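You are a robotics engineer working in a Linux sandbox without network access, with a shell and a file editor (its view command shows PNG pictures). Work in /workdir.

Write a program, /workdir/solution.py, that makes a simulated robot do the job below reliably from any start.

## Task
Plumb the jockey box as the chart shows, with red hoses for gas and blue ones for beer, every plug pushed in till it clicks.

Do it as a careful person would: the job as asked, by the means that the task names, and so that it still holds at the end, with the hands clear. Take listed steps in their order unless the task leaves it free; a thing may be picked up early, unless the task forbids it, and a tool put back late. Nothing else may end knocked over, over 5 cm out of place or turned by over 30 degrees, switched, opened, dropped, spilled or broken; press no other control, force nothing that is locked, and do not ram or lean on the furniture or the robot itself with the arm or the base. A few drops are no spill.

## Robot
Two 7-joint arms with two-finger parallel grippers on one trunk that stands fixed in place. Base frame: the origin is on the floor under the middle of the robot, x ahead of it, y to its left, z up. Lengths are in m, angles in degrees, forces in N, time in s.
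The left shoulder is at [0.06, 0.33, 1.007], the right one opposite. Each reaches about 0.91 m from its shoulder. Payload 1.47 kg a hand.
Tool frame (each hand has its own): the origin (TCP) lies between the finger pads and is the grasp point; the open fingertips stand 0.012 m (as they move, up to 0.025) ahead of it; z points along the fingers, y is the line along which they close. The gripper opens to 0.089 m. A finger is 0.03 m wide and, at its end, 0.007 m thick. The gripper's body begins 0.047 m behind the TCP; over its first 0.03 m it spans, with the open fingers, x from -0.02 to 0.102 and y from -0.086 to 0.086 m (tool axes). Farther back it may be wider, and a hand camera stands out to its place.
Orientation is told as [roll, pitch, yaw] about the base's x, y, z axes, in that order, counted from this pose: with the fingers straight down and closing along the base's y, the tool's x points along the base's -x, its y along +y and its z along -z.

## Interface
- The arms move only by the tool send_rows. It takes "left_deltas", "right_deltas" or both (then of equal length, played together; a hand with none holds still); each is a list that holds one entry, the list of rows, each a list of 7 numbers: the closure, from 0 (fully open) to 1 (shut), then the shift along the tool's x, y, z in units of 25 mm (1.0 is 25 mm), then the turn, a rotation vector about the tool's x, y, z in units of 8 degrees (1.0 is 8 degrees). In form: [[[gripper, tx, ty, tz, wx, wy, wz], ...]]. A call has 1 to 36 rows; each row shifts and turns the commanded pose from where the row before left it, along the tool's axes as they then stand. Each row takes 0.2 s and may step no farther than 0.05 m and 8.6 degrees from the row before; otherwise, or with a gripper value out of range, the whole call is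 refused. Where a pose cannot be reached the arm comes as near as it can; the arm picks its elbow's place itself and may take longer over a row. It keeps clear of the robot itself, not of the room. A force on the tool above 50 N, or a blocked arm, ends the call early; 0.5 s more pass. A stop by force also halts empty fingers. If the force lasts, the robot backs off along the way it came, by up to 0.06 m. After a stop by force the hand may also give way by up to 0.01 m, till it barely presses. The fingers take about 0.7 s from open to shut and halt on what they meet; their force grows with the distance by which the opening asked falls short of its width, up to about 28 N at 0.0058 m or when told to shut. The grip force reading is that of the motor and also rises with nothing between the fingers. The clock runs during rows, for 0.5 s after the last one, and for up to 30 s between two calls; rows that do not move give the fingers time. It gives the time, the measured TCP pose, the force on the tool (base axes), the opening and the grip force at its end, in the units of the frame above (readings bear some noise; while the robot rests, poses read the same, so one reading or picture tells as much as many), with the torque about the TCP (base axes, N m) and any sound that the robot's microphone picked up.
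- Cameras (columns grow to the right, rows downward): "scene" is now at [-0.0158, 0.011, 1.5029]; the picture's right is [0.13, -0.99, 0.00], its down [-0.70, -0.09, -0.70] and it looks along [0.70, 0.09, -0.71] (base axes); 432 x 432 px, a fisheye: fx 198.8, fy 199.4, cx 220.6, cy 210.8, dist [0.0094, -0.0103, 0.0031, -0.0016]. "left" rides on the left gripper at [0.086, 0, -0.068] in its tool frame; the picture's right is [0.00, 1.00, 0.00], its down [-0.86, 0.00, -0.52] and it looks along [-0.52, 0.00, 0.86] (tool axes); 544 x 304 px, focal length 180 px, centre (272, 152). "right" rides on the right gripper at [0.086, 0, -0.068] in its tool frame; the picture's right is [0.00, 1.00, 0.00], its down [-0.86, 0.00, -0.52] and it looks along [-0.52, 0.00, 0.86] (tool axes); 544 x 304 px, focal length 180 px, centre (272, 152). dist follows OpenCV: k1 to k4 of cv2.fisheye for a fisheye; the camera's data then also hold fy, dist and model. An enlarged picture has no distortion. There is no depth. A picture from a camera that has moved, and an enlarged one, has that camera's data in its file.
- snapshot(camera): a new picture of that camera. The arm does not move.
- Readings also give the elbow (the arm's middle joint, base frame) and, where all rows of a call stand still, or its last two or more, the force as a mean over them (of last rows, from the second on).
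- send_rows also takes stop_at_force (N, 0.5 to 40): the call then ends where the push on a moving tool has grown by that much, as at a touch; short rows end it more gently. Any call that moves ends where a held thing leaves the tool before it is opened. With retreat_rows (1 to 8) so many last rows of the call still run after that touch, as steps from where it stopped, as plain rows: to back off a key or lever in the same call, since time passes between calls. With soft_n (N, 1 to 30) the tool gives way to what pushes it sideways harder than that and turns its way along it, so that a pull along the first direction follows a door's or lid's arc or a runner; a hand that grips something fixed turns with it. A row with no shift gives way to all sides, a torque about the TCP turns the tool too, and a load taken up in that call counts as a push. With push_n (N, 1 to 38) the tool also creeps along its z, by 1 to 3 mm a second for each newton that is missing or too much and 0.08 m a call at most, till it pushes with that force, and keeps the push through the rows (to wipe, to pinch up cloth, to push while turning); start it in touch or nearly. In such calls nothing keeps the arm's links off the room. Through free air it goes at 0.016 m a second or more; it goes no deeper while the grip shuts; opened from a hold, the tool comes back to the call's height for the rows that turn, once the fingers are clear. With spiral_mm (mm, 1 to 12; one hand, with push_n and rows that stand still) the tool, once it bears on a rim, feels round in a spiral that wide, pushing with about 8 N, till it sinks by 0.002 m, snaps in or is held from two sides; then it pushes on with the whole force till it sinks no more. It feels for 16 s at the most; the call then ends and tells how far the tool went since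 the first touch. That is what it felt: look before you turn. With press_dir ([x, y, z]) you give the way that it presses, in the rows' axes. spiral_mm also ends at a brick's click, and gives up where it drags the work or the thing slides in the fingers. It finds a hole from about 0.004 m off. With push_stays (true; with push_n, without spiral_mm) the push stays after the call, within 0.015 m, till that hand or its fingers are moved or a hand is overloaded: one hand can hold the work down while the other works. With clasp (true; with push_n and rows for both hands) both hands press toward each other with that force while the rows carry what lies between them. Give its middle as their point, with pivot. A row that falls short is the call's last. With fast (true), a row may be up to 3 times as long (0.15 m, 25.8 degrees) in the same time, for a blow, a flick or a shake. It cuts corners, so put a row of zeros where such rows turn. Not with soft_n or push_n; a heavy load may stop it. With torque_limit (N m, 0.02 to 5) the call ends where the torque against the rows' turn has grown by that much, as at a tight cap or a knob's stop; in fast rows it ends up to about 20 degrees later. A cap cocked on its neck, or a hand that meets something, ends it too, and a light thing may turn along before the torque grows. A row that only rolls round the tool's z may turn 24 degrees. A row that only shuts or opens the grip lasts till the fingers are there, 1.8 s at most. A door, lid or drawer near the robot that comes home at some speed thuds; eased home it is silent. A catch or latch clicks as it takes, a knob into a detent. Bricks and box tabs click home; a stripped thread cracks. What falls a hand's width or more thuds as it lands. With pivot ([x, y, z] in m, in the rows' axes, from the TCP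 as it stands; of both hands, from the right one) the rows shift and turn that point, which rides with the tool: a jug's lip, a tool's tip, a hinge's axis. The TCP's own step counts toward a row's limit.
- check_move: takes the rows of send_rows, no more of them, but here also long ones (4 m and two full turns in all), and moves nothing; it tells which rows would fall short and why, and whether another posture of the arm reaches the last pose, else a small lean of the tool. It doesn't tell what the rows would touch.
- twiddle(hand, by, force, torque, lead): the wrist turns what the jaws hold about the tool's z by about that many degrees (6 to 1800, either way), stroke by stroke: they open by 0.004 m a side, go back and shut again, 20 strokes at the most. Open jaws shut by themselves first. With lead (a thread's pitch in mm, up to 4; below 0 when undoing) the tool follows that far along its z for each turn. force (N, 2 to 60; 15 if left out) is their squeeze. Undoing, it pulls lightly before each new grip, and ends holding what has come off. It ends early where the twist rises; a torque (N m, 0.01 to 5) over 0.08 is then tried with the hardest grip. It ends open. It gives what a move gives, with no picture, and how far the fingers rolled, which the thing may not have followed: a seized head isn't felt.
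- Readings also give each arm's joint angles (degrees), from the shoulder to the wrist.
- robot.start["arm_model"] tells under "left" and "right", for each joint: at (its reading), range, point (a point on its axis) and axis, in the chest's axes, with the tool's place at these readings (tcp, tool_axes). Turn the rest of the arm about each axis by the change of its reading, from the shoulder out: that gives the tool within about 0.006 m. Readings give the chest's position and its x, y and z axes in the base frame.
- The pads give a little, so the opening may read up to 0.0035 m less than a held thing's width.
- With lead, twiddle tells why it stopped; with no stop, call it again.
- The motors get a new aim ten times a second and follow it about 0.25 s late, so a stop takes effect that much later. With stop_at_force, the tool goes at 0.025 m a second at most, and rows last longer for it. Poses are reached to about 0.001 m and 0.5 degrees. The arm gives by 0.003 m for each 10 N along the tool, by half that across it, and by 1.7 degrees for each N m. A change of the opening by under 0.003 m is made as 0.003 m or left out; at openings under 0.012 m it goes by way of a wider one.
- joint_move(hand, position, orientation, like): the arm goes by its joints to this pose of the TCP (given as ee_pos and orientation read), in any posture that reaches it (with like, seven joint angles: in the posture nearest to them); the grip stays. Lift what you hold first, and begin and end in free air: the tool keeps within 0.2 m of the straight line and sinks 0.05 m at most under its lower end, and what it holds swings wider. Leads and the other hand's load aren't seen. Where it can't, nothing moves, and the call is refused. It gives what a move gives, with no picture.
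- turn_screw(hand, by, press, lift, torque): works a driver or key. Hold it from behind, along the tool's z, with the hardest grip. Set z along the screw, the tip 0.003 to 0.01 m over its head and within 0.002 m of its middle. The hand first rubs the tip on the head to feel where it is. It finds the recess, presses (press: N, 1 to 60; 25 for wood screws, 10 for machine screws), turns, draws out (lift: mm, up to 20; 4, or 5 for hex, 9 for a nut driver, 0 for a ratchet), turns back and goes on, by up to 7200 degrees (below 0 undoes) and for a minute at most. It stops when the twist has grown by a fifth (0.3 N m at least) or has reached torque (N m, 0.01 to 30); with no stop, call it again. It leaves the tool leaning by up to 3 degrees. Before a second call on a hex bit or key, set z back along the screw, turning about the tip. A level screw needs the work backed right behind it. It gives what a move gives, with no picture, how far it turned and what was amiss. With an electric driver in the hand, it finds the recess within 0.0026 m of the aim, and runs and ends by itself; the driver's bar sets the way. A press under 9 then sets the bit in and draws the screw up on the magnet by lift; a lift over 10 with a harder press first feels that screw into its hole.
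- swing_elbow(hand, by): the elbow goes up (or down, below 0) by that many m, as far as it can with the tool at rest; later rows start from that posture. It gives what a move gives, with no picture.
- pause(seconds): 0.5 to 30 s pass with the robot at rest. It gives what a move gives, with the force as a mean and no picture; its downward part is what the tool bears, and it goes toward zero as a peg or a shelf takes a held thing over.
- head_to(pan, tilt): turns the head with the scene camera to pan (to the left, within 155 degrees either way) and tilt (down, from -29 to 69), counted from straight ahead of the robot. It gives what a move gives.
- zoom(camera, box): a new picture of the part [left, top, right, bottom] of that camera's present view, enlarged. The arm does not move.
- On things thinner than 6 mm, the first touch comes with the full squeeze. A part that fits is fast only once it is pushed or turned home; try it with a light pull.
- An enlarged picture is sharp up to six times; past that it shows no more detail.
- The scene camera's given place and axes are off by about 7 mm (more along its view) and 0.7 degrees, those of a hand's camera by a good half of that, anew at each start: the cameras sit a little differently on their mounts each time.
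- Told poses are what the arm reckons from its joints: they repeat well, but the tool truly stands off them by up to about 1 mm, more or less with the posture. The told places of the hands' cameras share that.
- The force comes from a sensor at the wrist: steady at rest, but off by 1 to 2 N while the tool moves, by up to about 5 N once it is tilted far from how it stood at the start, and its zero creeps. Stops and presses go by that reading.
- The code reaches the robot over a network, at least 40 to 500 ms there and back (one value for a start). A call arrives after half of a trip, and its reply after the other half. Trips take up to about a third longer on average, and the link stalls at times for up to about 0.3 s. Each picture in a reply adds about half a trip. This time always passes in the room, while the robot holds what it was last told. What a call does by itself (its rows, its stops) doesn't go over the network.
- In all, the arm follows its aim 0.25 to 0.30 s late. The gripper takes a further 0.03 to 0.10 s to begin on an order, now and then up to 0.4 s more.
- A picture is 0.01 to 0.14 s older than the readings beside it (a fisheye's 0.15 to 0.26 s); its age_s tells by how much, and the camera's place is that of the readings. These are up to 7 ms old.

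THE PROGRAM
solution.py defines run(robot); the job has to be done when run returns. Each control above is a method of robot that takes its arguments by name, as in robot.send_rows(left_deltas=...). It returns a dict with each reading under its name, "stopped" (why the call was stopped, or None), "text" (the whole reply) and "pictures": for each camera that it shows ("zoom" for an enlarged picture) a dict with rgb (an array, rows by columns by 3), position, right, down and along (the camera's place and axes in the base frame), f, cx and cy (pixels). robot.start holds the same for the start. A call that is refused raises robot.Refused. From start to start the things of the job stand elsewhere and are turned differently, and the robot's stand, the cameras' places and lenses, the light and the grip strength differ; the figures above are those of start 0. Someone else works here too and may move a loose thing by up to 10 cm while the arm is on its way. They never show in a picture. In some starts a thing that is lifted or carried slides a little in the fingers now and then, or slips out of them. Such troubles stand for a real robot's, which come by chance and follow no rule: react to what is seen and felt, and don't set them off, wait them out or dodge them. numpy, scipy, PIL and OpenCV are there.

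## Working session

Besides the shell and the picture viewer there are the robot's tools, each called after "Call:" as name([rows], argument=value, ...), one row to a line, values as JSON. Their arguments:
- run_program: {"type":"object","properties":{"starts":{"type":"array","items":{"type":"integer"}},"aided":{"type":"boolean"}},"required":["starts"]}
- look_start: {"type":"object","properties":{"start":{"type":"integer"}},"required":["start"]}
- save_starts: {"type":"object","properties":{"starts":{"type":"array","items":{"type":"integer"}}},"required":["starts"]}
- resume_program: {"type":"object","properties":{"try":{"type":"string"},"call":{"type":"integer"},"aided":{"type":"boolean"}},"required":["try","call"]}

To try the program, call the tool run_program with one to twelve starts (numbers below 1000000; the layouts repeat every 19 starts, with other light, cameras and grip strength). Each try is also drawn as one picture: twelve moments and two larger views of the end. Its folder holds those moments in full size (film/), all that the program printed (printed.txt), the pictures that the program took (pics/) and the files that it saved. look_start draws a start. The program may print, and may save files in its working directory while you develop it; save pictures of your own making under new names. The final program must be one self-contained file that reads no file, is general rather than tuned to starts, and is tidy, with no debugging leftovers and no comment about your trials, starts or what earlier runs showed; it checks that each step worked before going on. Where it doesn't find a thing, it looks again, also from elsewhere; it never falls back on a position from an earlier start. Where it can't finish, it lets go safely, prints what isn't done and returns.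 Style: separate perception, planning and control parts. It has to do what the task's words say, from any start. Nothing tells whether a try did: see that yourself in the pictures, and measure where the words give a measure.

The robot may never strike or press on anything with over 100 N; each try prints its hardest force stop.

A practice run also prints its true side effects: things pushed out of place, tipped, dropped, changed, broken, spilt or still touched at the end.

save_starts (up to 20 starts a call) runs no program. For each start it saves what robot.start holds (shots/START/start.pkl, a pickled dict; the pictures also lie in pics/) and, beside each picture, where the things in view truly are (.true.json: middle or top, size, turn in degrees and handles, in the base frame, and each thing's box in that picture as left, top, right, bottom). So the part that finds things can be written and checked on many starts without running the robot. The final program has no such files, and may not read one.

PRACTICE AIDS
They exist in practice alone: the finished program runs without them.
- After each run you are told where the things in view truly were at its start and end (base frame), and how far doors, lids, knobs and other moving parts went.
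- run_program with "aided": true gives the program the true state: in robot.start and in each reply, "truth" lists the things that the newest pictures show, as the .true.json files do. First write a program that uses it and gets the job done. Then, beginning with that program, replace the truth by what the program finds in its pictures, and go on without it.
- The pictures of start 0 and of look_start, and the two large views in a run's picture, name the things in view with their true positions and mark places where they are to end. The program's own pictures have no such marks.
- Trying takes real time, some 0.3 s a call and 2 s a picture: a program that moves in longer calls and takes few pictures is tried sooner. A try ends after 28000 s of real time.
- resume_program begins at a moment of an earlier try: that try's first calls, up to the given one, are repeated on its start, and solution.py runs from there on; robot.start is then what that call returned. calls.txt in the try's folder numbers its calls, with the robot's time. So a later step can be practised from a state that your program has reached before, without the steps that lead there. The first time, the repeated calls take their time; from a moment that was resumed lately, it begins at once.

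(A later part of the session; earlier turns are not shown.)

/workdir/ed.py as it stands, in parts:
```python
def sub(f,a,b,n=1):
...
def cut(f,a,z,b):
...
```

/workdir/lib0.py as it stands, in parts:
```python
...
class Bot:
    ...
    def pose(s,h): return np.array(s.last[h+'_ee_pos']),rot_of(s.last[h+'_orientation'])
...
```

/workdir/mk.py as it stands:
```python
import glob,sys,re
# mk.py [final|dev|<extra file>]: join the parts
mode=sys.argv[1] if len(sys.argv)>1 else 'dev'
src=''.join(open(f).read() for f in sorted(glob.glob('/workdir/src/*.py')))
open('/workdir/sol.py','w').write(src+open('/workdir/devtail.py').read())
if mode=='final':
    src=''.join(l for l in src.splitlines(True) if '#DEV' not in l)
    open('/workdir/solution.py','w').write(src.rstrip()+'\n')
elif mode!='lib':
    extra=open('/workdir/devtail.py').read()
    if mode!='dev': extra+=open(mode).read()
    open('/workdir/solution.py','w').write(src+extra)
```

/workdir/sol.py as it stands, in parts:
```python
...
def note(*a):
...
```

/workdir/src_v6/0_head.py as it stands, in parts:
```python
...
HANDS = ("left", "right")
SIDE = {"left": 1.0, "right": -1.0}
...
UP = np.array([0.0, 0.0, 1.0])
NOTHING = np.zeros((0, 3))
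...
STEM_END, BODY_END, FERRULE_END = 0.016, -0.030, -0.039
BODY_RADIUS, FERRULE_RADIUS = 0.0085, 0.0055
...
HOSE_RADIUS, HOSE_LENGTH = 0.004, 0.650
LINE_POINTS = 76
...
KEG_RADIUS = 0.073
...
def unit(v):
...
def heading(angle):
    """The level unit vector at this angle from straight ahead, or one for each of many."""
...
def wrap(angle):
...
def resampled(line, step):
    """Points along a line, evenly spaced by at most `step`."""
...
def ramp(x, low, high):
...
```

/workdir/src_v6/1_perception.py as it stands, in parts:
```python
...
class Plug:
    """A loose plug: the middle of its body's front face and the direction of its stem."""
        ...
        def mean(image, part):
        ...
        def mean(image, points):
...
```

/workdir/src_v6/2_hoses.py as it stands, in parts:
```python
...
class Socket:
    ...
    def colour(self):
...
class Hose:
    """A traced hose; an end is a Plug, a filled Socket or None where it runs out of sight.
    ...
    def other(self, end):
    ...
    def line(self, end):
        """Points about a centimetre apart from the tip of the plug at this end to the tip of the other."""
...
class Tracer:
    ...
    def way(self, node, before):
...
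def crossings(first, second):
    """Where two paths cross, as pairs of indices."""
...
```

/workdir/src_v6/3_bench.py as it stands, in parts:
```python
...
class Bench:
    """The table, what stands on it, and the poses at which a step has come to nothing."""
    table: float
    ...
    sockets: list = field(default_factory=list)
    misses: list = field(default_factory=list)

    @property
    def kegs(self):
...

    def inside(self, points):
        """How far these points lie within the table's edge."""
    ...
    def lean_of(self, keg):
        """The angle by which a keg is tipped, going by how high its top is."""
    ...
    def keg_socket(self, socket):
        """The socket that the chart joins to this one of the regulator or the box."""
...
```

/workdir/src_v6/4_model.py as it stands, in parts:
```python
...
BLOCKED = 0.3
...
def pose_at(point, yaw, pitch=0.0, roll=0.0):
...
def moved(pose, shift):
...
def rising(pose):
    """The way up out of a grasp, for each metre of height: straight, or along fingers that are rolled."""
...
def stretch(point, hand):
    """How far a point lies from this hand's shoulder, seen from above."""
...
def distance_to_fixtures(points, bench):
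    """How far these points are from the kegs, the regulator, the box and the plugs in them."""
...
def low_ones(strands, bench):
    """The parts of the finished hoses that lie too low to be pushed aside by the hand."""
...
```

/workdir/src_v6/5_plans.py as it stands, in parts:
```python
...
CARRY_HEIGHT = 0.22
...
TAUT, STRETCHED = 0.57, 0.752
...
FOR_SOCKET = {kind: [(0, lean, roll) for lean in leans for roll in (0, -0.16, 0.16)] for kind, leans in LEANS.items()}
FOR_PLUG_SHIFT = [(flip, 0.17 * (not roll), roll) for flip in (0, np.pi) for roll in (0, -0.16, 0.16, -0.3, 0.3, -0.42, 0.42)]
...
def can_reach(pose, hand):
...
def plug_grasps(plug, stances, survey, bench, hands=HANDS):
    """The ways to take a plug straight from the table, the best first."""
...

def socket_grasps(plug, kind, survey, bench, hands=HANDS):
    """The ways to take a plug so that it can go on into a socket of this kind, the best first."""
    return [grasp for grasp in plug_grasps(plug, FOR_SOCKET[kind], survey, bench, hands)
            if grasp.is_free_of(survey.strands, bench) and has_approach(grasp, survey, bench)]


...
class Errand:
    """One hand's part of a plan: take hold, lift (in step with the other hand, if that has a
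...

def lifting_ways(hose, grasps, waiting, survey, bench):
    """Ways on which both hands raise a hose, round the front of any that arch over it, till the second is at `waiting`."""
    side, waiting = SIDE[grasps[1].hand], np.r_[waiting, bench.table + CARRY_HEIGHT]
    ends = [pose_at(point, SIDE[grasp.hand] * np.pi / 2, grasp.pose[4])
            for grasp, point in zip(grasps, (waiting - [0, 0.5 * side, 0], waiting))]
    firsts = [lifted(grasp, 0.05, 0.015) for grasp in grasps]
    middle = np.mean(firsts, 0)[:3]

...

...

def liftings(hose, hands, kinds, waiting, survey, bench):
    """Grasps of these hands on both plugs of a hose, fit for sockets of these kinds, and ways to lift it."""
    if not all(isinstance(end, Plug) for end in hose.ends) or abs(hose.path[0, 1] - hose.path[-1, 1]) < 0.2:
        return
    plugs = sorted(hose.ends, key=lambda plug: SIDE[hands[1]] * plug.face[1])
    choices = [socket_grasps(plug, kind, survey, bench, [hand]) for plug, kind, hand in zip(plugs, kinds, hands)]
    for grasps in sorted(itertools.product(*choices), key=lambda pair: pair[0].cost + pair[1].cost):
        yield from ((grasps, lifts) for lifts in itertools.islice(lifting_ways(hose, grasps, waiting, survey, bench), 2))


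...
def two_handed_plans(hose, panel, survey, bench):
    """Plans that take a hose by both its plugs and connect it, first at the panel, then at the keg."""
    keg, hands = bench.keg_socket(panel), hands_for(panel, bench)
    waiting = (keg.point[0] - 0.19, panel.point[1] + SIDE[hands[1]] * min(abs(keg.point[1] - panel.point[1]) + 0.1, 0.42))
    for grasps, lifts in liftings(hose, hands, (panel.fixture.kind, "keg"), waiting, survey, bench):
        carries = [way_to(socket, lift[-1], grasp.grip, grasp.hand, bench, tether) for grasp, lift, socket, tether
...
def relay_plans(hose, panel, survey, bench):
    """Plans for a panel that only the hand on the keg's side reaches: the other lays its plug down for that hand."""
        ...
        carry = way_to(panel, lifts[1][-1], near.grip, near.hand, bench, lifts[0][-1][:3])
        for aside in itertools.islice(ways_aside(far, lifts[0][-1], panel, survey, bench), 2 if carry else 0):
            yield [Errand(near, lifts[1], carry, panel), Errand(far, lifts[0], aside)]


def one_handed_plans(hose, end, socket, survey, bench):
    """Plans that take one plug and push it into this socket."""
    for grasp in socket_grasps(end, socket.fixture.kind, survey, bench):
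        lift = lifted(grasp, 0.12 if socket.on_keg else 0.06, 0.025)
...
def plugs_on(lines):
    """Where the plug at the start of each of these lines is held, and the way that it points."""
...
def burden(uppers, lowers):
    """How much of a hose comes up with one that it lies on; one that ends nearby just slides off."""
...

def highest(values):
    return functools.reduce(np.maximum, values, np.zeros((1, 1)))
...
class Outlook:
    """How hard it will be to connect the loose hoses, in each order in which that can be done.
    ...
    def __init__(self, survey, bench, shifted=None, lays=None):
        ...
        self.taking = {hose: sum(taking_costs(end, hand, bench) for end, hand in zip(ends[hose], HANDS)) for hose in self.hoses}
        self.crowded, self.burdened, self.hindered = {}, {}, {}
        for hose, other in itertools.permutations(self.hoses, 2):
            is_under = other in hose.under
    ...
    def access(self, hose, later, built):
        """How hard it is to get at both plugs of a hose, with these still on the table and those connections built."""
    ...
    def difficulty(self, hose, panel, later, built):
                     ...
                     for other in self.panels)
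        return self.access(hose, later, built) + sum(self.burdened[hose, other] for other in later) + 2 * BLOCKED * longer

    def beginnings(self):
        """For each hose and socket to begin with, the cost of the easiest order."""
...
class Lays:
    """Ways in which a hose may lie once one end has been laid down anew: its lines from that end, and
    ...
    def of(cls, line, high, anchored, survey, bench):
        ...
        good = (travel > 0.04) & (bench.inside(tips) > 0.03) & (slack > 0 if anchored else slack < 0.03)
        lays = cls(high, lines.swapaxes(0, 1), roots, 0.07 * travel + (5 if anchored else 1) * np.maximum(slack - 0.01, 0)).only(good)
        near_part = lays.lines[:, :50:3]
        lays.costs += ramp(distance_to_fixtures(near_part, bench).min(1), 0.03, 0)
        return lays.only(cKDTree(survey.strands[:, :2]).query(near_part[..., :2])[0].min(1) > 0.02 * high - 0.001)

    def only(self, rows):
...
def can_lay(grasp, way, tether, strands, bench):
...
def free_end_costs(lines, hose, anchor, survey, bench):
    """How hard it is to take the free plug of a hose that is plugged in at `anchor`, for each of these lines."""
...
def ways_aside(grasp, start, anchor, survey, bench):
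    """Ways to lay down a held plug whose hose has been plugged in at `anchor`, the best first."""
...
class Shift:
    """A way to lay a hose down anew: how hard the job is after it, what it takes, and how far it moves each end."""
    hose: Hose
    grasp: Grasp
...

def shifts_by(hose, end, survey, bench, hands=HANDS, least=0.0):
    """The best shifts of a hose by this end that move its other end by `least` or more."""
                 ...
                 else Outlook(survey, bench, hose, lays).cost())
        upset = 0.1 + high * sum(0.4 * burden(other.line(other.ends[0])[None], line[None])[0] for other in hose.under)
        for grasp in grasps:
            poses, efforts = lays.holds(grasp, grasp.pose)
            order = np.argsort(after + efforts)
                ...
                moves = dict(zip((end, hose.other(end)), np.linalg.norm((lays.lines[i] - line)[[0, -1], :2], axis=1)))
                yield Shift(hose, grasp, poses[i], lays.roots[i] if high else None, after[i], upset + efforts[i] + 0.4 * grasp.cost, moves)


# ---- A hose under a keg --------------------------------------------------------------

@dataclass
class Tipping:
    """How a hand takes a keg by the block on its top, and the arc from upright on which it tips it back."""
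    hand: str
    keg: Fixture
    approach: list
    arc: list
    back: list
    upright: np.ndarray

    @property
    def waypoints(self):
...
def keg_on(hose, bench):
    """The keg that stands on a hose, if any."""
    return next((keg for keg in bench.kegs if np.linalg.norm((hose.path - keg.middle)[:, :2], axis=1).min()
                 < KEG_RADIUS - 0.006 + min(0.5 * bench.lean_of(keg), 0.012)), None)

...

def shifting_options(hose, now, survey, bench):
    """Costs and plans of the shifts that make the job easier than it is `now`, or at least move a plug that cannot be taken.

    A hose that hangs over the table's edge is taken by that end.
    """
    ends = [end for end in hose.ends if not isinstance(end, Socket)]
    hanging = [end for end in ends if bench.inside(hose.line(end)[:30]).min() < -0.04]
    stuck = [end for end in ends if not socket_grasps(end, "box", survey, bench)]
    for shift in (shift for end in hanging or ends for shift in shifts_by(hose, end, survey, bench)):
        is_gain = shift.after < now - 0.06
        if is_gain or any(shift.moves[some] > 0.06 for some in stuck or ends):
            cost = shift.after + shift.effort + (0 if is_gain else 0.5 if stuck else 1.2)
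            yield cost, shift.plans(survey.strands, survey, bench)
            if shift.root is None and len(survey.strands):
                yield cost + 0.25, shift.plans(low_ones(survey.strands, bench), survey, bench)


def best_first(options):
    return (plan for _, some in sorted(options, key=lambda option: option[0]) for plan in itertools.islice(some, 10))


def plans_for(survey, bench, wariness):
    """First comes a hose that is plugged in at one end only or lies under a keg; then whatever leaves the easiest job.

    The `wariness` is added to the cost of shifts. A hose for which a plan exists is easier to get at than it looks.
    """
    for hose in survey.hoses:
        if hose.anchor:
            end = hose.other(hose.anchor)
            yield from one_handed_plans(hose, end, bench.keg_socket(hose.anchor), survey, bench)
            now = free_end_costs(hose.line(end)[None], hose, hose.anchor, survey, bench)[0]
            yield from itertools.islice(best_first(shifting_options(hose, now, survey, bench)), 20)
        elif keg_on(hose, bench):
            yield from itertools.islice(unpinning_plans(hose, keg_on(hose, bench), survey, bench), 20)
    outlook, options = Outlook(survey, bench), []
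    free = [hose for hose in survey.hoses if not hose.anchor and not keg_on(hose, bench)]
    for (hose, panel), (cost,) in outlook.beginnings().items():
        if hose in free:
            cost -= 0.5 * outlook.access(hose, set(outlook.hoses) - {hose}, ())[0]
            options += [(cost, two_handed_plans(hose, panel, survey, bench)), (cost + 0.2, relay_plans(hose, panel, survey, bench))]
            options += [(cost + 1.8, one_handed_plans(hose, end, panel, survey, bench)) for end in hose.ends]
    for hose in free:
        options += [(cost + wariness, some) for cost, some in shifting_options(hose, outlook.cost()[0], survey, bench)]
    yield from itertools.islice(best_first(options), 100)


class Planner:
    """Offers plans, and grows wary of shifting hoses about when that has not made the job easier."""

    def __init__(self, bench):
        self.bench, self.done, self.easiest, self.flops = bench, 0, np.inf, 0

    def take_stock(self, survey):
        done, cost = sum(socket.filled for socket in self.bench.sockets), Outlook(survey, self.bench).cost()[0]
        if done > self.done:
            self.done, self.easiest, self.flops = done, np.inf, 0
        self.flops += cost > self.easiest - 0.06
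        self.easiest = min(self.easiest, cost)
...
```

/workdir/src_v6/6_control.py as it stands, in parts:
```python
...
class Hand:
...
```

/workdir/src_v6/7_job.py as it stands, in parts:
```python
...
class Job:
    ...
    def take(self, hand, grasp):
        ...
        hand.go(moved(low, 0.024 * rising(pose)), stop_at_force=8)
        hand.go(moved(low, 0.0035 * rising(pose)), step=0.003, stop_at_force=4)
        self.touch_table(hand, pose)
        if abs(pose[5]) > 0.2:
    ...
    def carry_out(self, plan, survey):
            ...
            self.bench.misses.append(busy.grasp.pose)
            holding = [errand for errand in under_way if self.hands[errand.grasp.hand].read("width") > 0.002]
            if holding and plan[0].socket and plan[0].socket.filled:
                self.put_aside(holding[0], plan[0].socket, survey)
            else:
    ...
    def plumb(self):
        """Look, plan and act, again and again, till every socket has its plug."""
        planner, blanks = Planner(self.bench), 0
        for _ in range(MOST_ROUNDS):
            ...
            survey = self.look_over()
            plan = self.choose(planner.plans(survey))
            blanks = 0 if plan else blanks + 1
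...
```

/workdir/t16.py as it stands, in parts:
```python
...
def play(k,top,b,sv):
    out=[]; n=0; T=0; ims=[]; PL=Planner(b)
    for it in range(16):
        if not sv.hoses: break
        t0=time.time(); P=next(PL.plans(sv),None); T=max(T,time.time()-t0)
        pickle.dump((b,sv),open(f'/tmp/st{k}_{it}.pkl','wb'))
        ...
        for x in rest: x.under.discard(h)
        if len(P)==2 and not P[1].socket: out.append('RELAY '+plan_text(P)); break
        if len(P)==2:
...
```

View /workdir/v/sc.png

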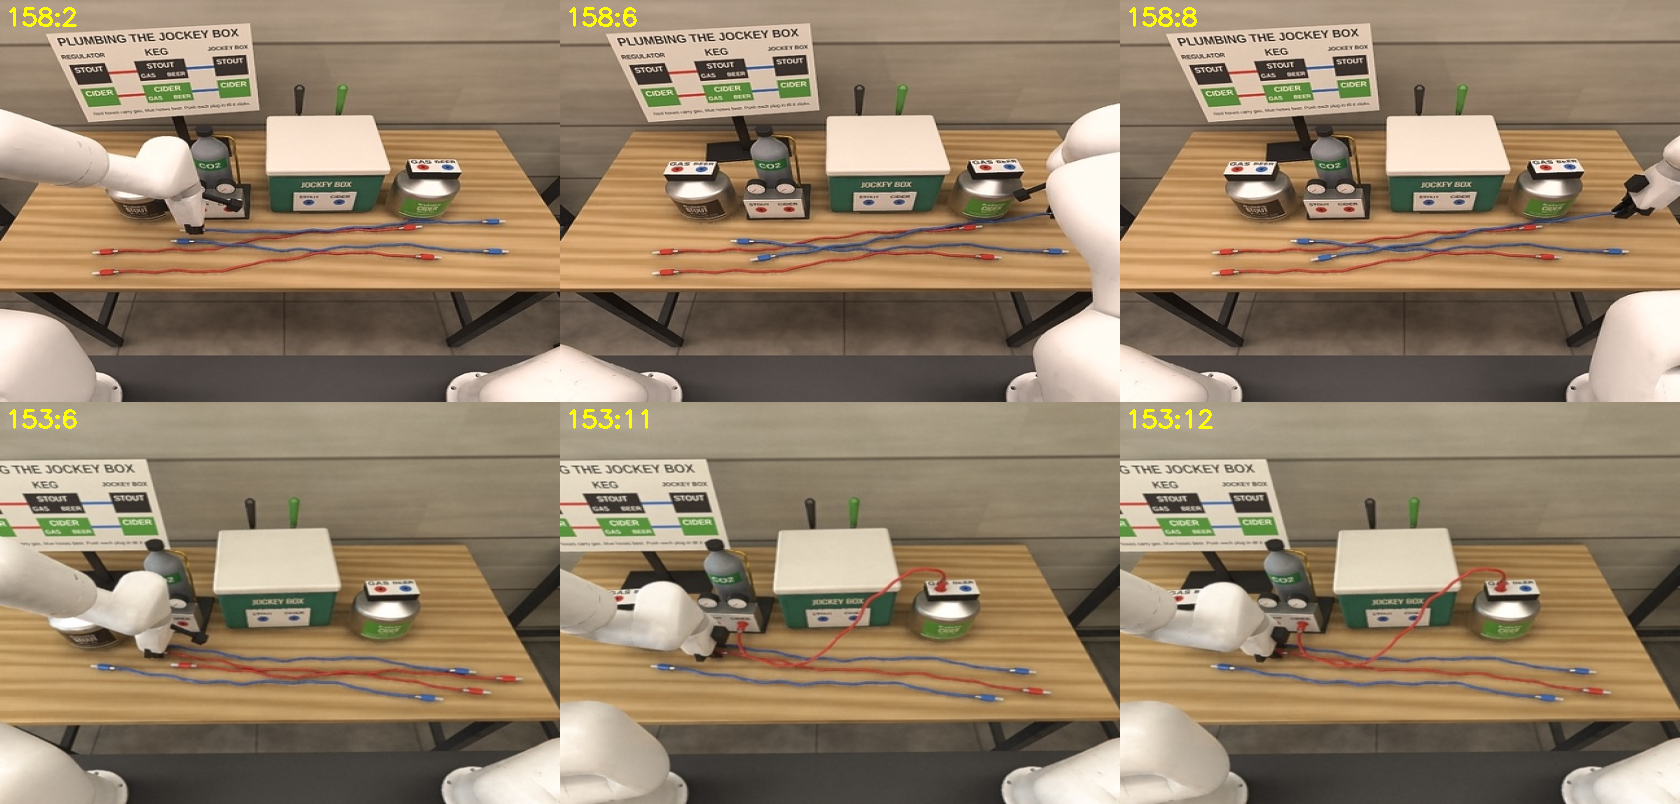

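```bash
cd /workdir && cat ed.py && cat > e7.py <<'E'
from ed import *
# --- lifting ways take their end poses
sub(L,'''def lifting_ways(hose, grasps, waiting, survey, bench):
    """Ways on which both hands raise a hose, round the front of any that arch over it, till the second is at `waiting`."""
    side, waiting = SIDE[grasps[1].hand], np.r_[waiting, bench.table + CARRY_HEIGHT]
    ends = [pose_at(point, SIDE[grasp.hand] * np.pi / 2, grasp.pose[4])
            for grasp, point in zip(grasps, (waiting - [0, 0.5 * side, 0], waiting))]
    firsts =''','''def lifting_ways(hose, grasps, ends, survey, bench):
    """Ways on which both hands raise a hose, round the front of any that arch over it, and come to these poses."""
    firsts =''')
sub(L,'''def liftings(hose, hands, kinds, waiting, survey, bench):
    """Grasps of these hands on both plugs of a hose, fit for sockets of these kinds, and ways to lift it."""
    if not all(isinstance(end, Plug) for end in hose.ends) or abs(hose.path[0, 1] - hose.path[-1, 1]) < 0.2:
        return
    plugs = sorted(hose.ends, key=lambda plug: SIDE[hands[1]] * plug.face[1])
    choices = [socket_grasps(plug, kind, survey, bench, [hand]) for plug, kind, hand in zip(plugs, kinds, hands)]
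    for grasps in sorted(itertools.product(*choices), key=lambda pair: pair[0].cost + pair[1].cost):
        yield from ((grasps, lifts) for lifts in itertools.islice(lifting_ways(hose, grasps, waiting, survey, bench), 2))
''','''def grasp_pairs(hose, hands, stances, survey, bench):
    """The ways for these hands to take both plugs of a hose, each from its own stances, the best first."""
    if not all(isinstance(end, Plug) for end in hose.ends) or abs(hose.path[0, 1] - hose.path[-1, 1]) < 0.2:
        return []
    plugs = sorted(hose.ends, key=lambda plug: SIDE[hands[1]] * plug.face[1])
    choices = [free_grasps(plug, some, survey, bench, [hand]) for plug, some, hand in zip(plugs, stances, hands)]
    return sorted(itertools.product(*choices), key=lambda pair: pair[0].cost + pair[1].cost)


def liftings(hose, hands, kinds, waiting, survey, bench):
    """Grasps on both plugs, fit for sockets of these kinds, and ways to lift the hose till the second hand is about at `waiting`."""
    for grasps in grasp_pairs(hose, hands, [FOR_SOCKET[kind] for kind in kinds], survey, bench):
        places = ([pose_at(np.r_[waiting - [back, SIDE[hands[1]] * apart], bench.table + CARRY_HEIGHT + 0.3 * back],
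                           SIDE[grasp.hand] * np.pi / 2, grasp.pose[4]) for grasp, apart in zip(grasps, (0.5, 0))]
                  for back in (0, 0.06, 0.12))
        ways = (lifts for ends in places for lifts in lifting_ways(hose, grasps, ends, survey, bench))
        yield from ((grasps, lifts) for lifts in itertools.islice(ways, 2))
''')
sub(L,'''def socket_grasps(plug, kind, survey, bench, hands=HANDS):
    """The ways to take a plug so that it can go on into a socket of this kind, the best first."""
    return [grasp for grasp in plug_grasps(plug, FOR_SOCKET[kind], survey, bench, hands)
''','''def free_grasps(plug, stances, survey, bench, hands=HANDS):
    """The ways to take a plug that the hand can get to past the finished hoses, the best first."""
    return [grasp for grasp in plug_grasps(plug, stances, survey, bench, hands)
''')
sub(L,'socket_grasps(end, socket.fixture.kind, survey, bench)','free_grasps(end, FOR_SOCKET[socket.fixture.kind], survey, bench)')
sub(L,'socket_grasps(end, "box", survey, bench)','free_grasps(end, FOR_SOCKET["box"], survey, bench)')
sub(L,'''    waiting = (keg.point[0] - 0.19, panel.point[1] + SIDE[hands[1]] * min(abs(keg.point[1] - panel.point[1]) + 0.1, 0.42))
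''','''    waiting = np.array([keg.point[0] - 0.19, panel.point[1] + SIDE[hands[1]] * min(abs(keg.point[1] - panel.point[1]) + 0.1, 0.42)])
''')
sub(L,'''        for aside in itertools.islice(ways_aside(far, lifts[0][-1], panel, survey, bench), 2 if carry else 0):
            yield [Errand(near, lifts[1], carry, panel), Errand(far, lifts[0], aside)]
''','''        asides = (way for way in ways_aside(far, lifts[0][-1], panel, survey, bench) if stretch(way[-1], near.hand) < 0.68)
        for aside in itertools.islice(asides, 2 if carry else 0):
            yield [Errand(near, lifts[1], carry, panel), Errand(far, lifts[0], aside)]
''')
# --- the table's edge
sub(L,'''def highest(values):''','''def peril(lines, bench):
    """How near each of these lines is to sliding over the table's edge."""
    return 4 * BLOCKED * ramp(bench.inside(lines[:, 6:-6:3]).min(1), 0.035, -0.02)


def contact(lines, hose, survey):
    """The share of each of these lines that lies on or right beside the other loose hoses."""
    others = np.vstack([NOTHING] + [other.spots for other in survey.hoses if other is not hose])
    return np.mean(cKDTree(others[:, :2]).query(lines[:, ::2, :2])[0] < 0.014, axis=1)


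def highest(values):''')
sub(L,'''        self.crowded, self.burdened, self.hindered = {}, {}, {}
''','''        self.perils = {hose: peril(line, bench) for hose, line in lines.items()}
        self.crowded, self.burdened, self.hindered = {}, {}, {}
''')
sub(L,'''        return self.access(hose, later, built) + sum(self.burdened[hose, other] for other in later) + 2 * BLOCKED * longer
''','''        return (self.access(hose, later, built) + sum(self.burdened[hose, other] for other in later) + 2 * BLOCKED * longer
                + self.perils[hose] * (1 if built else 0.5))
''')
sub(L,'''        lays = cls(high, lines.swapaxes(0, 1), roots, 0.07 * travel + (5 if anchored else 1) * np.maximum(slack - 0.01, 0)).only(good)
        near_part = lays.lines[:, :50:3]
        lays.costs += ramp(distance_to_fixtures(near_part, bench).min(1), 0.03, 0)
        return lays.only(cKDTree(survey.strands[:, :2]).query(near_part[..., :2])[0].min(1) > 0.02 * high - 0.001)
''','''        belly = np.sqrt(3 / 8 * spans * np.maximum(reaches - spans - 0.006, 0))
        costs = (0.07 * travel + (5 if anchored else 1) * np.maximum(slack - 0.01, 0)
                 + 2 * BLOCKED * (not anchored) * ramp(bench.inside((tips + roots) / 2) - belly, 0.03, -0.03))
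        lays = cls(high, lines.swapaxes(0, 1), roots, costs).only(good)
        near_part = lays.lines[:, :50:3]
        lays.costs += ramp(distance_to_fixtures(near_part, bench).min(1), 0.03, 0)
        return lays.only(cKDTree(survey.strands[:, :2]).query(near_part[..., :2])[0].min(1) > 0.02 * high - 0.001)

    @classmethod
    def lanes(cls, hose, survey, bench):
        """The straight lines across the table, in front of the finished hoses, in which both hands can lay a hose."""
        places = np.array(list(itertools.product(np.arange(0.2, 0.64, 0.012), np.arange(-0.27, 0.28, 0.03),
                                                 [bench.table + BODY_RADIUS], np.linspace(-0.2, 0.2, 9))))
        lines = places[:, None, :3] + STRETCHED * np.linspace(0.5, -0.5, LINE_POINTS)[:, None] * heading(np.pi / 2 + places[:, 3:])
        lines = lines[bench.inside(lines[:, [0, -1]]).min(1) > 0.04]
        lines = lines[np.minimum(distance_to_fixtures(lines[:, ::3], bench),
                                 cKDTree(survey.strands[:, :2]).query(lines[:, ::3, :2])[0] + 0.01).min(1) > 0.03]
        travel = np.linalg.norm(lines.mean(1) - hose.path.mean(0), axis=1)
        return cls(True, lines, lines[:, -1], 0.07 * travel + 0.4 * contact(lines, hose, survey))
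''')
sub(L,'''    """A way to lay a hose down anew: how hard the job is after it, what it takes, and how far it moves each end."""
''','''    """A way to lay a hose down anew with one hand: how hard the job is after it, what it takes, and how far it moves each end."""
''')
sub(L,'''        upset = 0.1 + high * sum(0.4 * burden(other.line(other.ends[0])[None], line[None])[0] for other in hose.under)
        for grasp in grasps:
''','''        for grasp in grasps:
''')
sub(L,'''after[i], upset + efforts[i] + 0.4 * grasp.cost, moves)
''','''after[i],
                            0.1 + high * upset_by(hose) + efforts[i] + 0.4 * grasp.cost, moves)


def lane_plans(hose, pairs, line, survey, bench):
    """Plans in which both hands take a hose by its plugs and lay it along this line."""
    def pose_of(grasp, height, pull=0.0):
        (point,), (yaw,) = plugs_on(line[None, ::int(SIDE[grasp.hand])])
        return pose_at(point + height * UP + pull * heading(yaw), grasp.pose[3] + wrap(yaw + grasp.flip - grasp.pose[3]), grasp.pose[4])

    for grasps in pairs[:6]:
        downs = [[pose_of(grasp, 0.14, -0.008), pose_of(grasp, 0.06, -0.001), pose_of(grasp, 0.012, 0.001)] for grasp in grasps]
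        if all(can_reach(down[-1], grasp.hand) and can_lay(grasp, down, None, survey.strands, bench) for grasp, down in zip(grasps, downs)):
            for lifts in itertools.islice(lifting_ways(hose, grasps, [down[0] for down in downs], survey, bench), 1):
                yield [Errand(grasp, lift + down[1:], down[-1:]) for grasp, lift, down in zip(grasps, lifts, downs)]
''')
sub(L,'''def shifts_by(hose, end''','''def upset_by(hose):
    """How much raising this hose upsets those that lie on it."""
    return sum(0.4 * burden(other.line(other.ends[0])[None], hose.line(hose.ends[0])[None])[0] for other in hose.under)


def shifts_by(hose, end''')
sub(L,'''                 < KEG_RADIUS - 0.006 + min(0.5 * bench.lean_of(keg), 0.012)), None)''','''                 < KEG_RADIUS + 0.003 + 0.002 * min(bench.snags, 2)), None)''')
sub(L,'''    """The keg that stands on a hose, if any."""''','''    """The keg that stands on a hose or pinches it with its rim, if any."""''')
sub(B,'''    """The table, what stands on it, and the poses at which a step has come to nothing."""''','''    """The table, what stands on it, the poses at which a step has come to nothing, and how often a hose has held a hand back."""''')
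sub(B,'''    misses: list = field(default_factory=list)
''','''    misses: list = field(default_factory=list)
    snags: int = 0
''')
cut(L,'def shifting_options(','def best_first(','''def shifting_options(hose, now, survey, bench):
    """Costs, hands and plans of the shifts that make the job easier than it is `now`, or at least move a plug that cannot be taken.

    A hose that hangs over the table's edge is taken by that end. The gain is doubtful where the hose drags others
    along or is held far from its plug.
    """
    ends = [end for end in hose.ends if not isinstance(end, Socket)]
    hanging = [end for end in ends if bench.inside(hose.line(end)[:8]).min() < -0.04]
    stuck = [end for end in ends if not free_grasps(end, FOR_SOCKET["box"], survey, bench)]
    doubt = 0.1 + 0.2 * ramp(contact(hose.line(ends[0])[None], hose, survey)[0], 0, 0.3)
    for shift in (shift for end in hanging or ends for shift in shifts_by(hose, end, survey, bench)):
        gain = now - shift.after
        if gain > 0.06 or any(shift.moves[some] > 0.06 for some in stuck or ends):
            cost = shift.after + shift.effort + (gain * (doubt + shift.grasp.behind) if gain > 0.06 else 0.5 if stuck else 1.2)
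            yield cost, shift.grasp.hand, shift.plans(survey.strands, survey, bench)
            if shift.root is None and len(survey.strands):
                yield cost + 0.25, shift.grasp.hand, shift.plans(low_ones(survey.strands, bench), survey, bench)


def lane_options(hose, now, survey, bench):
    """The same for both hands, which lay the whole hose just where they mean to."""
    pairs = grasp_pairs(hose, HANDS, [FOR_PLUG_SHIFT] * 2, survey, bench)
    lays = pairs and Lays.lanes(hose, survey, bench)
    if lays and len(lays.lines):
        after = Outlook(survey, bench, hose, lays).cost()
        costs = after + lays.costs + 0.12 + upset_by(hose) + 0.2 * sum(grasp.cost for grasp in pairs[0])
        for i in np.argsort(costs)[:200:5]:
            if after[i] < now - 0.06:
                yield costs[i], "both", lane_plans(hose, pairs, lays.lines[i], survey, bench)


''')
cut(L,'def best_first(','@@END','')  if False else None
s=open(L).read(); s=s[:s.index('def best_first(')]+'''def best_first(options):
    return (plan for _, some in sorted(options, key=lambda option: option[0]) for plan in itertools.islice(some, 10))


class Planner:
    """Offers plans, and grows wary of shifting hoses about in ways that have not made the job easier."""

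    def __init__(self, bench):
        self.bench, self.done, self.easiest, self.flops = bench, 0, np.inf, []

    def take_stock(self, survey, last_plan):
        done, cost = sum(socket.filled for socket in self.bench.sockets), Outlook(survey, self.bench).cost()[0]
        if done > self.done:
            self.done, self.easiest, self.flops = done, np.inf, []
        if last_plan and cost > self.easiest - 0.06:
            self.flops.append((last_plan[0].grasp.colour, "both" if len(last_plan) > 1 else last_plan[0].grasp.hand))
        self.easiest = min(self.easiest, cost)

    def warily(self, hose, options):
        return [(cost + 0.12 * len(self.flops) + 0.12 * self.flops.count((hose.colour, hand)), plans) for cost, hand, plans in options]

    def urgent_plans(self, survey):
        """The plans for a hose that is plugged in at one end only or lies under a keg."""
        bench = self.bench
        for hose in survey.hoses:
            if hose.anchor:
                end = hose.other(hose.anchor)
                yield from one_handed_plans(hose, end, bench.keg_socket(hose.anchor), survey, bench)
                now = free_end_costs(hose.line(end)[None], hose, hose.anchor, survey, bench)[0]
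                yield from itertools.islice(best_first(self.warily(hose, shifting_options(hose, now, survey, bench))), 20)
            elif keg_on(hose, bench):
                yield from itertools.islice(unpinning_plans(hose, keg_on(hose, bench), survey, bench), 20)

    def usual_plans(self, survey):
        """The plans that leave the easiest job first; a hose for which a plan exists is easier to get at than it looks."""
        bench, outlook, options = self.bench, Outlook(survey, self.bench), []
        free = [hose for hose in survey.hoses if not hose.anchor and not keg_on(hose, bench)]
        for (hose, panel), (cost,) in outlook.beginnings().items():
            if hose in free:
                cost -= 0.5 * outlook.access(hose, set(outlook.hoses) - {hose}, ())[0]
                options += [(cost, two_handed_plans(hose, panel, survey, bench)), (cost + 0.2, relay_plans(hose, panel, survey, bench))]
                options += [(cost + 1.8, one_handed_plans(hose, end, panel, survey, bench)) for end in hose.ends]
        for hose, kind in itertools.product(free, (lane_options, shifting_options)):
            options += self.warily(hose, kind(hose, outlook.cost()[0], survey, bench))
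        return itertools.islice(best_first(options), 100)

    def plans(self, survey, last_plan=None):
        """Every plan worth trying, the best first; the last ones chance pushing a finished hose aside."""
        self.take_stock(survey, last_plan)
        note("   stock", round(Outlook(survey, self.bench).cost()[0], 2), round(self.easiest, 2), len(self.flops))  #DEV
        for seen in [survey] + [replace(survey, strands=NOTHING)] * bool(len(survey.strands)):
            yield from self.urgent_plans(seen)
            yield from self.usual_plans(seen)
'''
open(L,'w').write(s)
sub(J,'planner, blanks = Planner(self.bench), 0','planner, plan, blanks = Planner(self.bench), None, 0')
sub(J,'planner.plans(survey))','planner.plans(survey, plan))')
sub(J,'''        hand.go(moved(low, 0.0035 * rising(pose)), step=0.003, stop_at_force=4)
''','''        if not hand.move(moved(low, 0.0035 * rising(pose)), step=0.003, stop_at_force=4):
            hand.go(moved(low, 0.022 * rising(pose)))
            hand.jaws(2 * (BODY_RADIUS if grasp.plug else HOSE_RADIUS) + 0.004)
            hand.go(moved(low, 0.0035 * rising(pose)), step=0.003, stop_at_force=4)
''')
sub(J,'''            holding = [errand for errand in under_way if self.hands[errand.grasp.hand].read("width") > 0.002]
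''','''            holding = [errand for errand in under_way if self.hands[errand.grasp.hand].read("width") > 0.002]
            self.bench.snags += bool(holding)
''')
E
python e7.py && python mk.py lib && time python t32.py 155:1 155:4 155:7 155:11 155:12 158:1 158:22 153:13 2>&1 | grep -v "the \|take" | cut -c1-250
```

```text
def sub(f,a,b,n=1):
    s=open(f).read(); assert s.count(a)==n,(f,a,s.count(a)); open(f,'w').write(s.replace(a,b))
def cut(f,a,z,b):
    s=open(f).read(); i=s.index(a); j=s.index(z,i) if z else len(s); open(f,'w').write(s[:i]+b+s[j:])
H,P,O,B,M,L,C,J=['/workdir/src/'+n for n in ('0_head.py','1_perception.py','2_hoses.py','3_bench.py','4_model.py','5_plans.py','6_control.py','7_job.py')]
== 155:1 [('r', [[0.54, -0.38], [0.53, 0.3]], 0), ('r', [[0.51, 0.39], [0.52, -0.31]], 1), ('b', [[0.38, 0.2], [0.52, -0.5]], 0), ('b', [[0.47, -0.35], [0.46, 0.36]], 2)]
   > L r(0.50,0.37,81) o32 -> (0.37,0.55,103)
   > L r(0.50,0.37,81) o32 -> (0.42,0.57,99)
   > L r(0.52,0.28,70 HI) o32 -> (0.42,0.49,98)
== 155:4 [('r', [[0.52, -0.21], [0.5, 0.5]], 0), ('r', [[0.37, 0.56], [0.5, -0.14]], 1), ('b', [[0.47, -0.32], [0.37, 0.38]], 2), ('b', [[0.38, 0.2], [0.52, -0.5]], 0)]
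   > L r(0.37,0.55,107) o32 -> (0.52,0.57,82)
   > L r(0.50,0.49,92) o32 -> (0.35,0.13,99) & R r(0.52,-0.19,-84) o32 -> (0.46,-0.55,-81)
   > L r(0.50,0.49,272 flip) o32 -> (0.35,0.13,279) & R r(0.52,-0.19,-84) o32 -> (0.46,-0.55,-81)
== 155:7 [('r', [[0.52, -0.21], [0.5, 0.5]], 1), ('r', [[0.49, -0.11], [0.53, 0.58]], 1), ('b', [[0.38, 0.39], [0.47, -0.32]], 1)]
   > L b(0.39,0.37,114) o32 -> (0.40,0.37,90) & R b(0.47,-0.30,-86) o32 -> (0.40,-0.31,-90)
   > L b(0.39,0.37,114) o32 -> (0.40,0.37,90) & R b(0.47,-0.30,-266 flip) o32 -> (0.40,-0.31,-270)
   > L b(0.39,0.37,294 flip) o32 -> (0.40,0.37,270) & R b(0.47,-0.30,-86) o32 -> (0.40,-0.31,-90)
== 155:11 [('r', [[0.51, -0.3], [0.53, 0.27]], 1), ('r', [[0.52, -0.21], [0.5, 0.5]], 1), ('b', [[0.41, 0.18], [0.31, -0.52]], 1)]
   > L r(0.51,0.25,52) o23 -> (0.45,0.45,84)
   > L r(0.51,0.25,232,r9 flip) o23 -> (0.45,0.45,264)
   > L r(0.51,0.25,52) o23 -> (0.45,0.47,86)
== 155:12 [('r', [[0.34, -0.33], [0.53, 0.27]], 1), ('r', [[0.52, -0.21], [0.5, 0.5]], 1), ('b', [[0.4, 0.18], [0.31, -0.52]], 0)]
   > L r(0.51,0.25,52) o23 -> (0.46,0.57,80)
   > L r(0.51,0.25,232,r9 flip) o23 -> (0.46,0.57,260)
   > L r(0.51,0.25,52) o23 -> (0.42,0.57,83)
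== 158:1 [('r', [[0.45, -0.32], [0.4, 0.39]], 0), ('r', [[0.47, 0.4], [0.56, -0.3]], 1), ('b', [[0.51, 0.24], [0.47, -0.47]], 0), ('b', [[0.56, 0.21], [0.58, -0.5]], 0)]
   > L b(0.56,0.19,92,r-24 TIP HI) o27 -> (0.40,0.57,99)
   > L b(0.56,0.19,92,r-24 TIP HI) o27 -> (0.53,0.53,93)
   > L b(0.56,0.19,272,r24 flip TIP HI) o27 -> (0.40,0.57,279)
== 158:22 [('b', [[0.43, 0.11], [0.58, -0.53]], 0), ('b', [[0.38, 0.16], [0.39, -0.54]], 1)]
   > R b(0.57,-0.52,-50) o32 -> box-stout@-0 & L b(0.43,0.10,79) o32 -> keg-stout@150
   > R b(0.57,-0.52,-50) o32 -> box-stout@-0 & L b(0.43,0.10,79) o32 -> keg-stout@150
   > R b(0.57,-0.52,-50) o32 -> box-stout@-0 & L b(0.43,0.10,79) o32 -> keg-stout@150
== 153:13 [('r', [[0.4, -0.19], [0.33, 0.51]], 1), ('b', [[0.35, -0.42], [0.28, 0.29]], 1)]
   > L r(0.33,0.49,92) o32 -> (0.35,0.65,89)
   > L r(0.33,0.49,92) o32 -> (0.39,0.65,85)
   > L r(0.33,0.49,272 flip) o32 -> (0.35,0.65,269)
real	0m28.275s
user	0m29.322s
sys	0m1.347s
```

```bash
cd /workdir && python - <<'E'
s=open('t16.py').read()
s=s.replace("P=next(PL.plans(sv),None)","P=next(PL.plans(sv,P),None)").replace("PL=Planner(b)","PL=Planner(b); P=None")
s=s.replace("""        if len(P)==2 and not P[1].socket: out""","""        if len(P)==2 and not P[0].socket:
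            a,c=[e.carry[-1] for e in P]; out.append(f"{{{g.colour[0]}({g.pose[0]:.2f},{g.pose[1]:.2f})={a[0]:.2f},{a[1]:.2f}/{c[0]:.2f}"+(f" u{len(h.under)}" if h.under else '')+"}".replace('0.','.'))
            u=unit((a-c)[:3]*[1,1,0]); pts=resampled(np.array([a[:3]+0.035*u,c[:3]-0.035*u]),0.002); pts[:,0]+=RNG.normal(0,0.008)*np.sin(np.linspace(0,np.pi,len(pts)))**2
            new=Hose(h.colour,tuple(Plug(h.colour,np.r_[p[:2],0.7485]-STEM_END*ax,ax,0.99) for p,ax in ((pts[0],u),(pts[-1],-u))),pts[28:-28]*[1,1,0]+[0,0,0.744])
            for x in rest:
                if crossings(new.path,x.path): x.under.add(new)
            sv=redo(sv,rest+[new],sv.strands); continue
        if len(P)==2 and not P[1].socket: out""")
open('t16.py','w').write(s)
E
time python t16.py v 2>&1 | sort -n | cut -c1-420; cat pv.py
```

```text
0 4s <1.6> L r(.60,.47 HI)>(.48,.55) <0.7> {b(0.58,0.35)=0.45,0.34/0.45} <0.5> [reg-c x0.54] <0.5> {b(0.49,0.43)=0.49,0.55/0.49} <0.2> {r(0.54,0.43)=0.57,0.43/0.50} <0.1> [box-s x0.45] <0.2> {r(0.57,0.43)=0.45,0.37/0.48} <0.1> RELAY L r(0.45,0.37,93) o32 -> reg-stout@-0 & R r(0.48,-0.31,-87) o32 -> (0.45,-0.19,-105)
1 5s <3.8> R r(.38,-.09 TIP)>(.31,-.39) <2.2> {r(0.44,0.48)=0.34,0.61/0.30} <1.1> {b(0.49,0.28)=0.38,0.52/0.31} <0.1> [reg-c x0.38] <0.1> [box-s x0.36] <0.1> [box-c x0.34] <0.0> [reg-s x0.32]
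2 5s <1.5> {b(0.53,0.18)=0.43,0.19/0.47 u1} <0.5> R b(.37,-.42 HI)>(.36,-.63) <0.4> [reg-c x0.49] <0.6> {b(0.37,0.06)=0.35,0.07/0.39} <0.1> [box-s x0.45] <0.1> [reg-s x0.41] <0.0> [box-c x0.37]
3 4s <2.7> L r(.52,.28 HI)>(.41,.49) <1.4> L r(.50,.37 HI)>(.39,.39) <0.8> {r(0.42,0.49)=0.36,0.10/0.36} <0.4> L b(.46,.35)>(.43,.39) <0.1> [box-s x0.45] <0.2> {r(0.38,0.39)=0.36,0.58/0.40} <0.0> [box-c x0.46] <0.0> [reg-c x0.38] <0.0> [reg-s x0.35]
4 5s <3.0> {b(0.44,0.11)=0.29,0.07/0.40} <1.9> L r(.31,.26)>(.38,.49) <0.9> {r(0.40,0.28)=0.40,0.37/0.40} <0.5> {b(0.27,0.16)=0.24,0.07/0.31} <0.2> [reg-c x0.40] <0.2> [box-s x0.34] <0.3> {r(0.37,0.49)=0.28,0.46/0.28} <0.1> [box-c x0.26] <0.0> [reg-s x0.28]
5 5s <3.5> R r hose.06(.31,-.23)>(.38,-.27) <1.7> {r(0.49,0.44)=0.44,0.49/0.37} <1.2> R b(.57,-.44 flip)>(.55,-.53) <0.5> [reg-c x0.44] <0.6> {b(0.36,0.16)=0.37,0.55/0.34 u1} <0.3> [box-s x0.49] <0.2> [reg-s x0.40] <0.0> [box-c x0.36]
6 5s <2.7> L b(.55,.18,r-24 TIP HI)>(.53,.55) <1.7> {r(0.46,0.37)=0.38,0.13/0.38 u2} <0.7> {b(0.50,0.21)=0.42,0.52/0.49} <0.5> [box-s x0.53] <0.6> {r(0.39,0.36)=0.39,0.22/0.42} <0.3> [box-c x0.45] <0.3> [reg-c x0.41] <0.0> [reg-s x0.38]
7 4s <1.6> L r(.55,.47 HI)>(.42,.55) <0.9> [box-s x0.52] <1.2> {r(0.48,0.49)=0.40,0.19/0.43 u1} <0.2> [reg-c x0.48] <0.2> [box-c x0.44] <0.0> [reg-s x0.41]
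8 6s <2.2> {r(0.39,0.31)=0.29,0.19/0.33} <0.6> {r(0.36,0.45)=0.29,0.49/0.35} <0.2> {b(0.25,0.26)=0.27,0.10/0.27} <0.0> [box-s x0.37] <0.0> [reg-c x0.32] <0.1> [reg-s x0.31] <0.0> [box-c x0.28]
9 6s <2.0> {b(0.26,0.20)=0.25,0.07/0.29} <1.4> {b(0.34,0.24)=0.36,0.25/0.36} <0.9> L r(.39,.35 HI)>(.25,.51) <0.3> [reg-c x0.32] <0.1> [box-s x0.36] <0.1> [reg-s x0.31] <0.0> [box-c x0.27]
10 5s <2.5> L r(.42,.32 flip HI)>(.26,.45) <1.2> {r(0.26,0.45)=0.24,0.13/0.24} <0.8> R b(.39,-.58 HI)>(.40,-.65) <0.4> R b(.28,-.43 HI)>(.27,-.63) <0.2> [box-s x0.40] <0.2> [reg-c x0.35] <0.1> [reg-s x0.24] <0.0> [box-c x0.27]
11 5s <1.9> {b(0.35,0.19)=0.26,0.13/0.26 u1} <0.9> {r(0.42,0.38)=0.36,0.55/0.33} <0.2> [box-s x0.29] <0.3> {r(0.36,0.55)=0.28,0.49/0.28} <0.2> [reg-c x0.35] <0.1> [reg-s x0.29] <0.0> [box-c x0.26]
12 5s <2.0> R r(.57,-.13,r9 TIP HI)>(.37,-.51) <1.0> {r(0.52,0.15)=0.41,0.61/0.47} <0.2> [box-s x0.48] <0.3> [reg-c x0.44] <0.3> R r(.44,-.31)>(.44,-.43) <0.1> [box-c x0.40] <0.0> [reg-s x0.40]
13 5s <1.2> {r(0.40,0.19)=0.27,0.22/0.34} <0.5> [box-s x0.38] <0.4> [reg-c x0.30] <0.7> {b(0.26,0.14)=0.27,0.46/0.27} <0.3> [reg-s x0.33] <0.0> [box-c x0.27]
14 5s <3.4> L b(.50,.23,r-24 TIP HI)>(.30,.61) <1.8> {r(0.49,0.41)=0.31,0.49/0.45} <0.8> {b(0.30,0.61)=0.29,0.16/0.33} <0.3> [reg-c x0.38] <0.4> {b(0.32,0.25)=0.33,0.55/0.33} <0.2> [reg-s x0.38] <0.1> [box-s x0.31] <0.0> [box-c x0.34]
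15 5s <2.4> {r(0.48,0.35)=0.32,0.34/0.32} <1.0> {r(0.36,0.30)=0.46,0.37/0.42} <0.7> L b(.30,.19,r-17)>(.36,.29) <0.3> [reg-c x0.44] <0.5> [box-s x0.38] <0.6> {b(0.36,0.29)=0.30,0.43/0.30} <0.4> [reg-s x0.32] <0.1> [box-c x0.29]
16 5s <1.9> {b(0.39,0.34)=0.43,0.58/0.40} <1.1> {r(0.53,0.38)=0.49,0.19/0.53} <0.3> [reg-c x0.44] <0.7> {r(0.49,0.19)=0.39,0.40/0.46} <0.1> [box-s x0.48] <0.1> [reg-s x0.44] <0.1> [box-c x0.42]
17 5s <2.2> L r(.45,.39,r-9 HI)>(.44,.61) <0.8> {r(0.38,0.50)=0.33,0.19/0.33} <0.4> {b(0.41,0.36)=0.36,0.31/0.40} <0.1> [reg-c x0.45] <0.1> [box-s x0.37] <0.1> [box-c x0.31] <0.0> [reg-s x0.34]
18 5s <2.0> {r(0.40,0.42)=0.26,0.49/0.26} <0.4> {r(0.40,0.60)=0.37,0.61/0.41} <0.1> [reg-c x0.40] <0.1> [box-s x0.35] <0.1> [box-c x0.30] <0.0> [reg-s x0.27]
import pickle,sys,cv2,numpy as np
rows=[]
for k in sys.argv[1:]:
    ims=pickle.load(open(f'/tmp/play{k}.pkl','rb'))[:10]
    cv2.putText(ims[0],k,(5,25),0,0.8,(0,0,0),2)
    while len(ims)%5: ims.append(ims[0]*0)
    rows+=[np.hstack(ims[i:i+5]) for i in range(0,len(ims),5)]
cv2.imwrite('v/a.png',np.vstack(rows))
real	3m59.801s
user	7m18.124s
sys	0m21.192s
```

```bash
cd /workdir && python mk.py dev
```

```text
(no output)
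```

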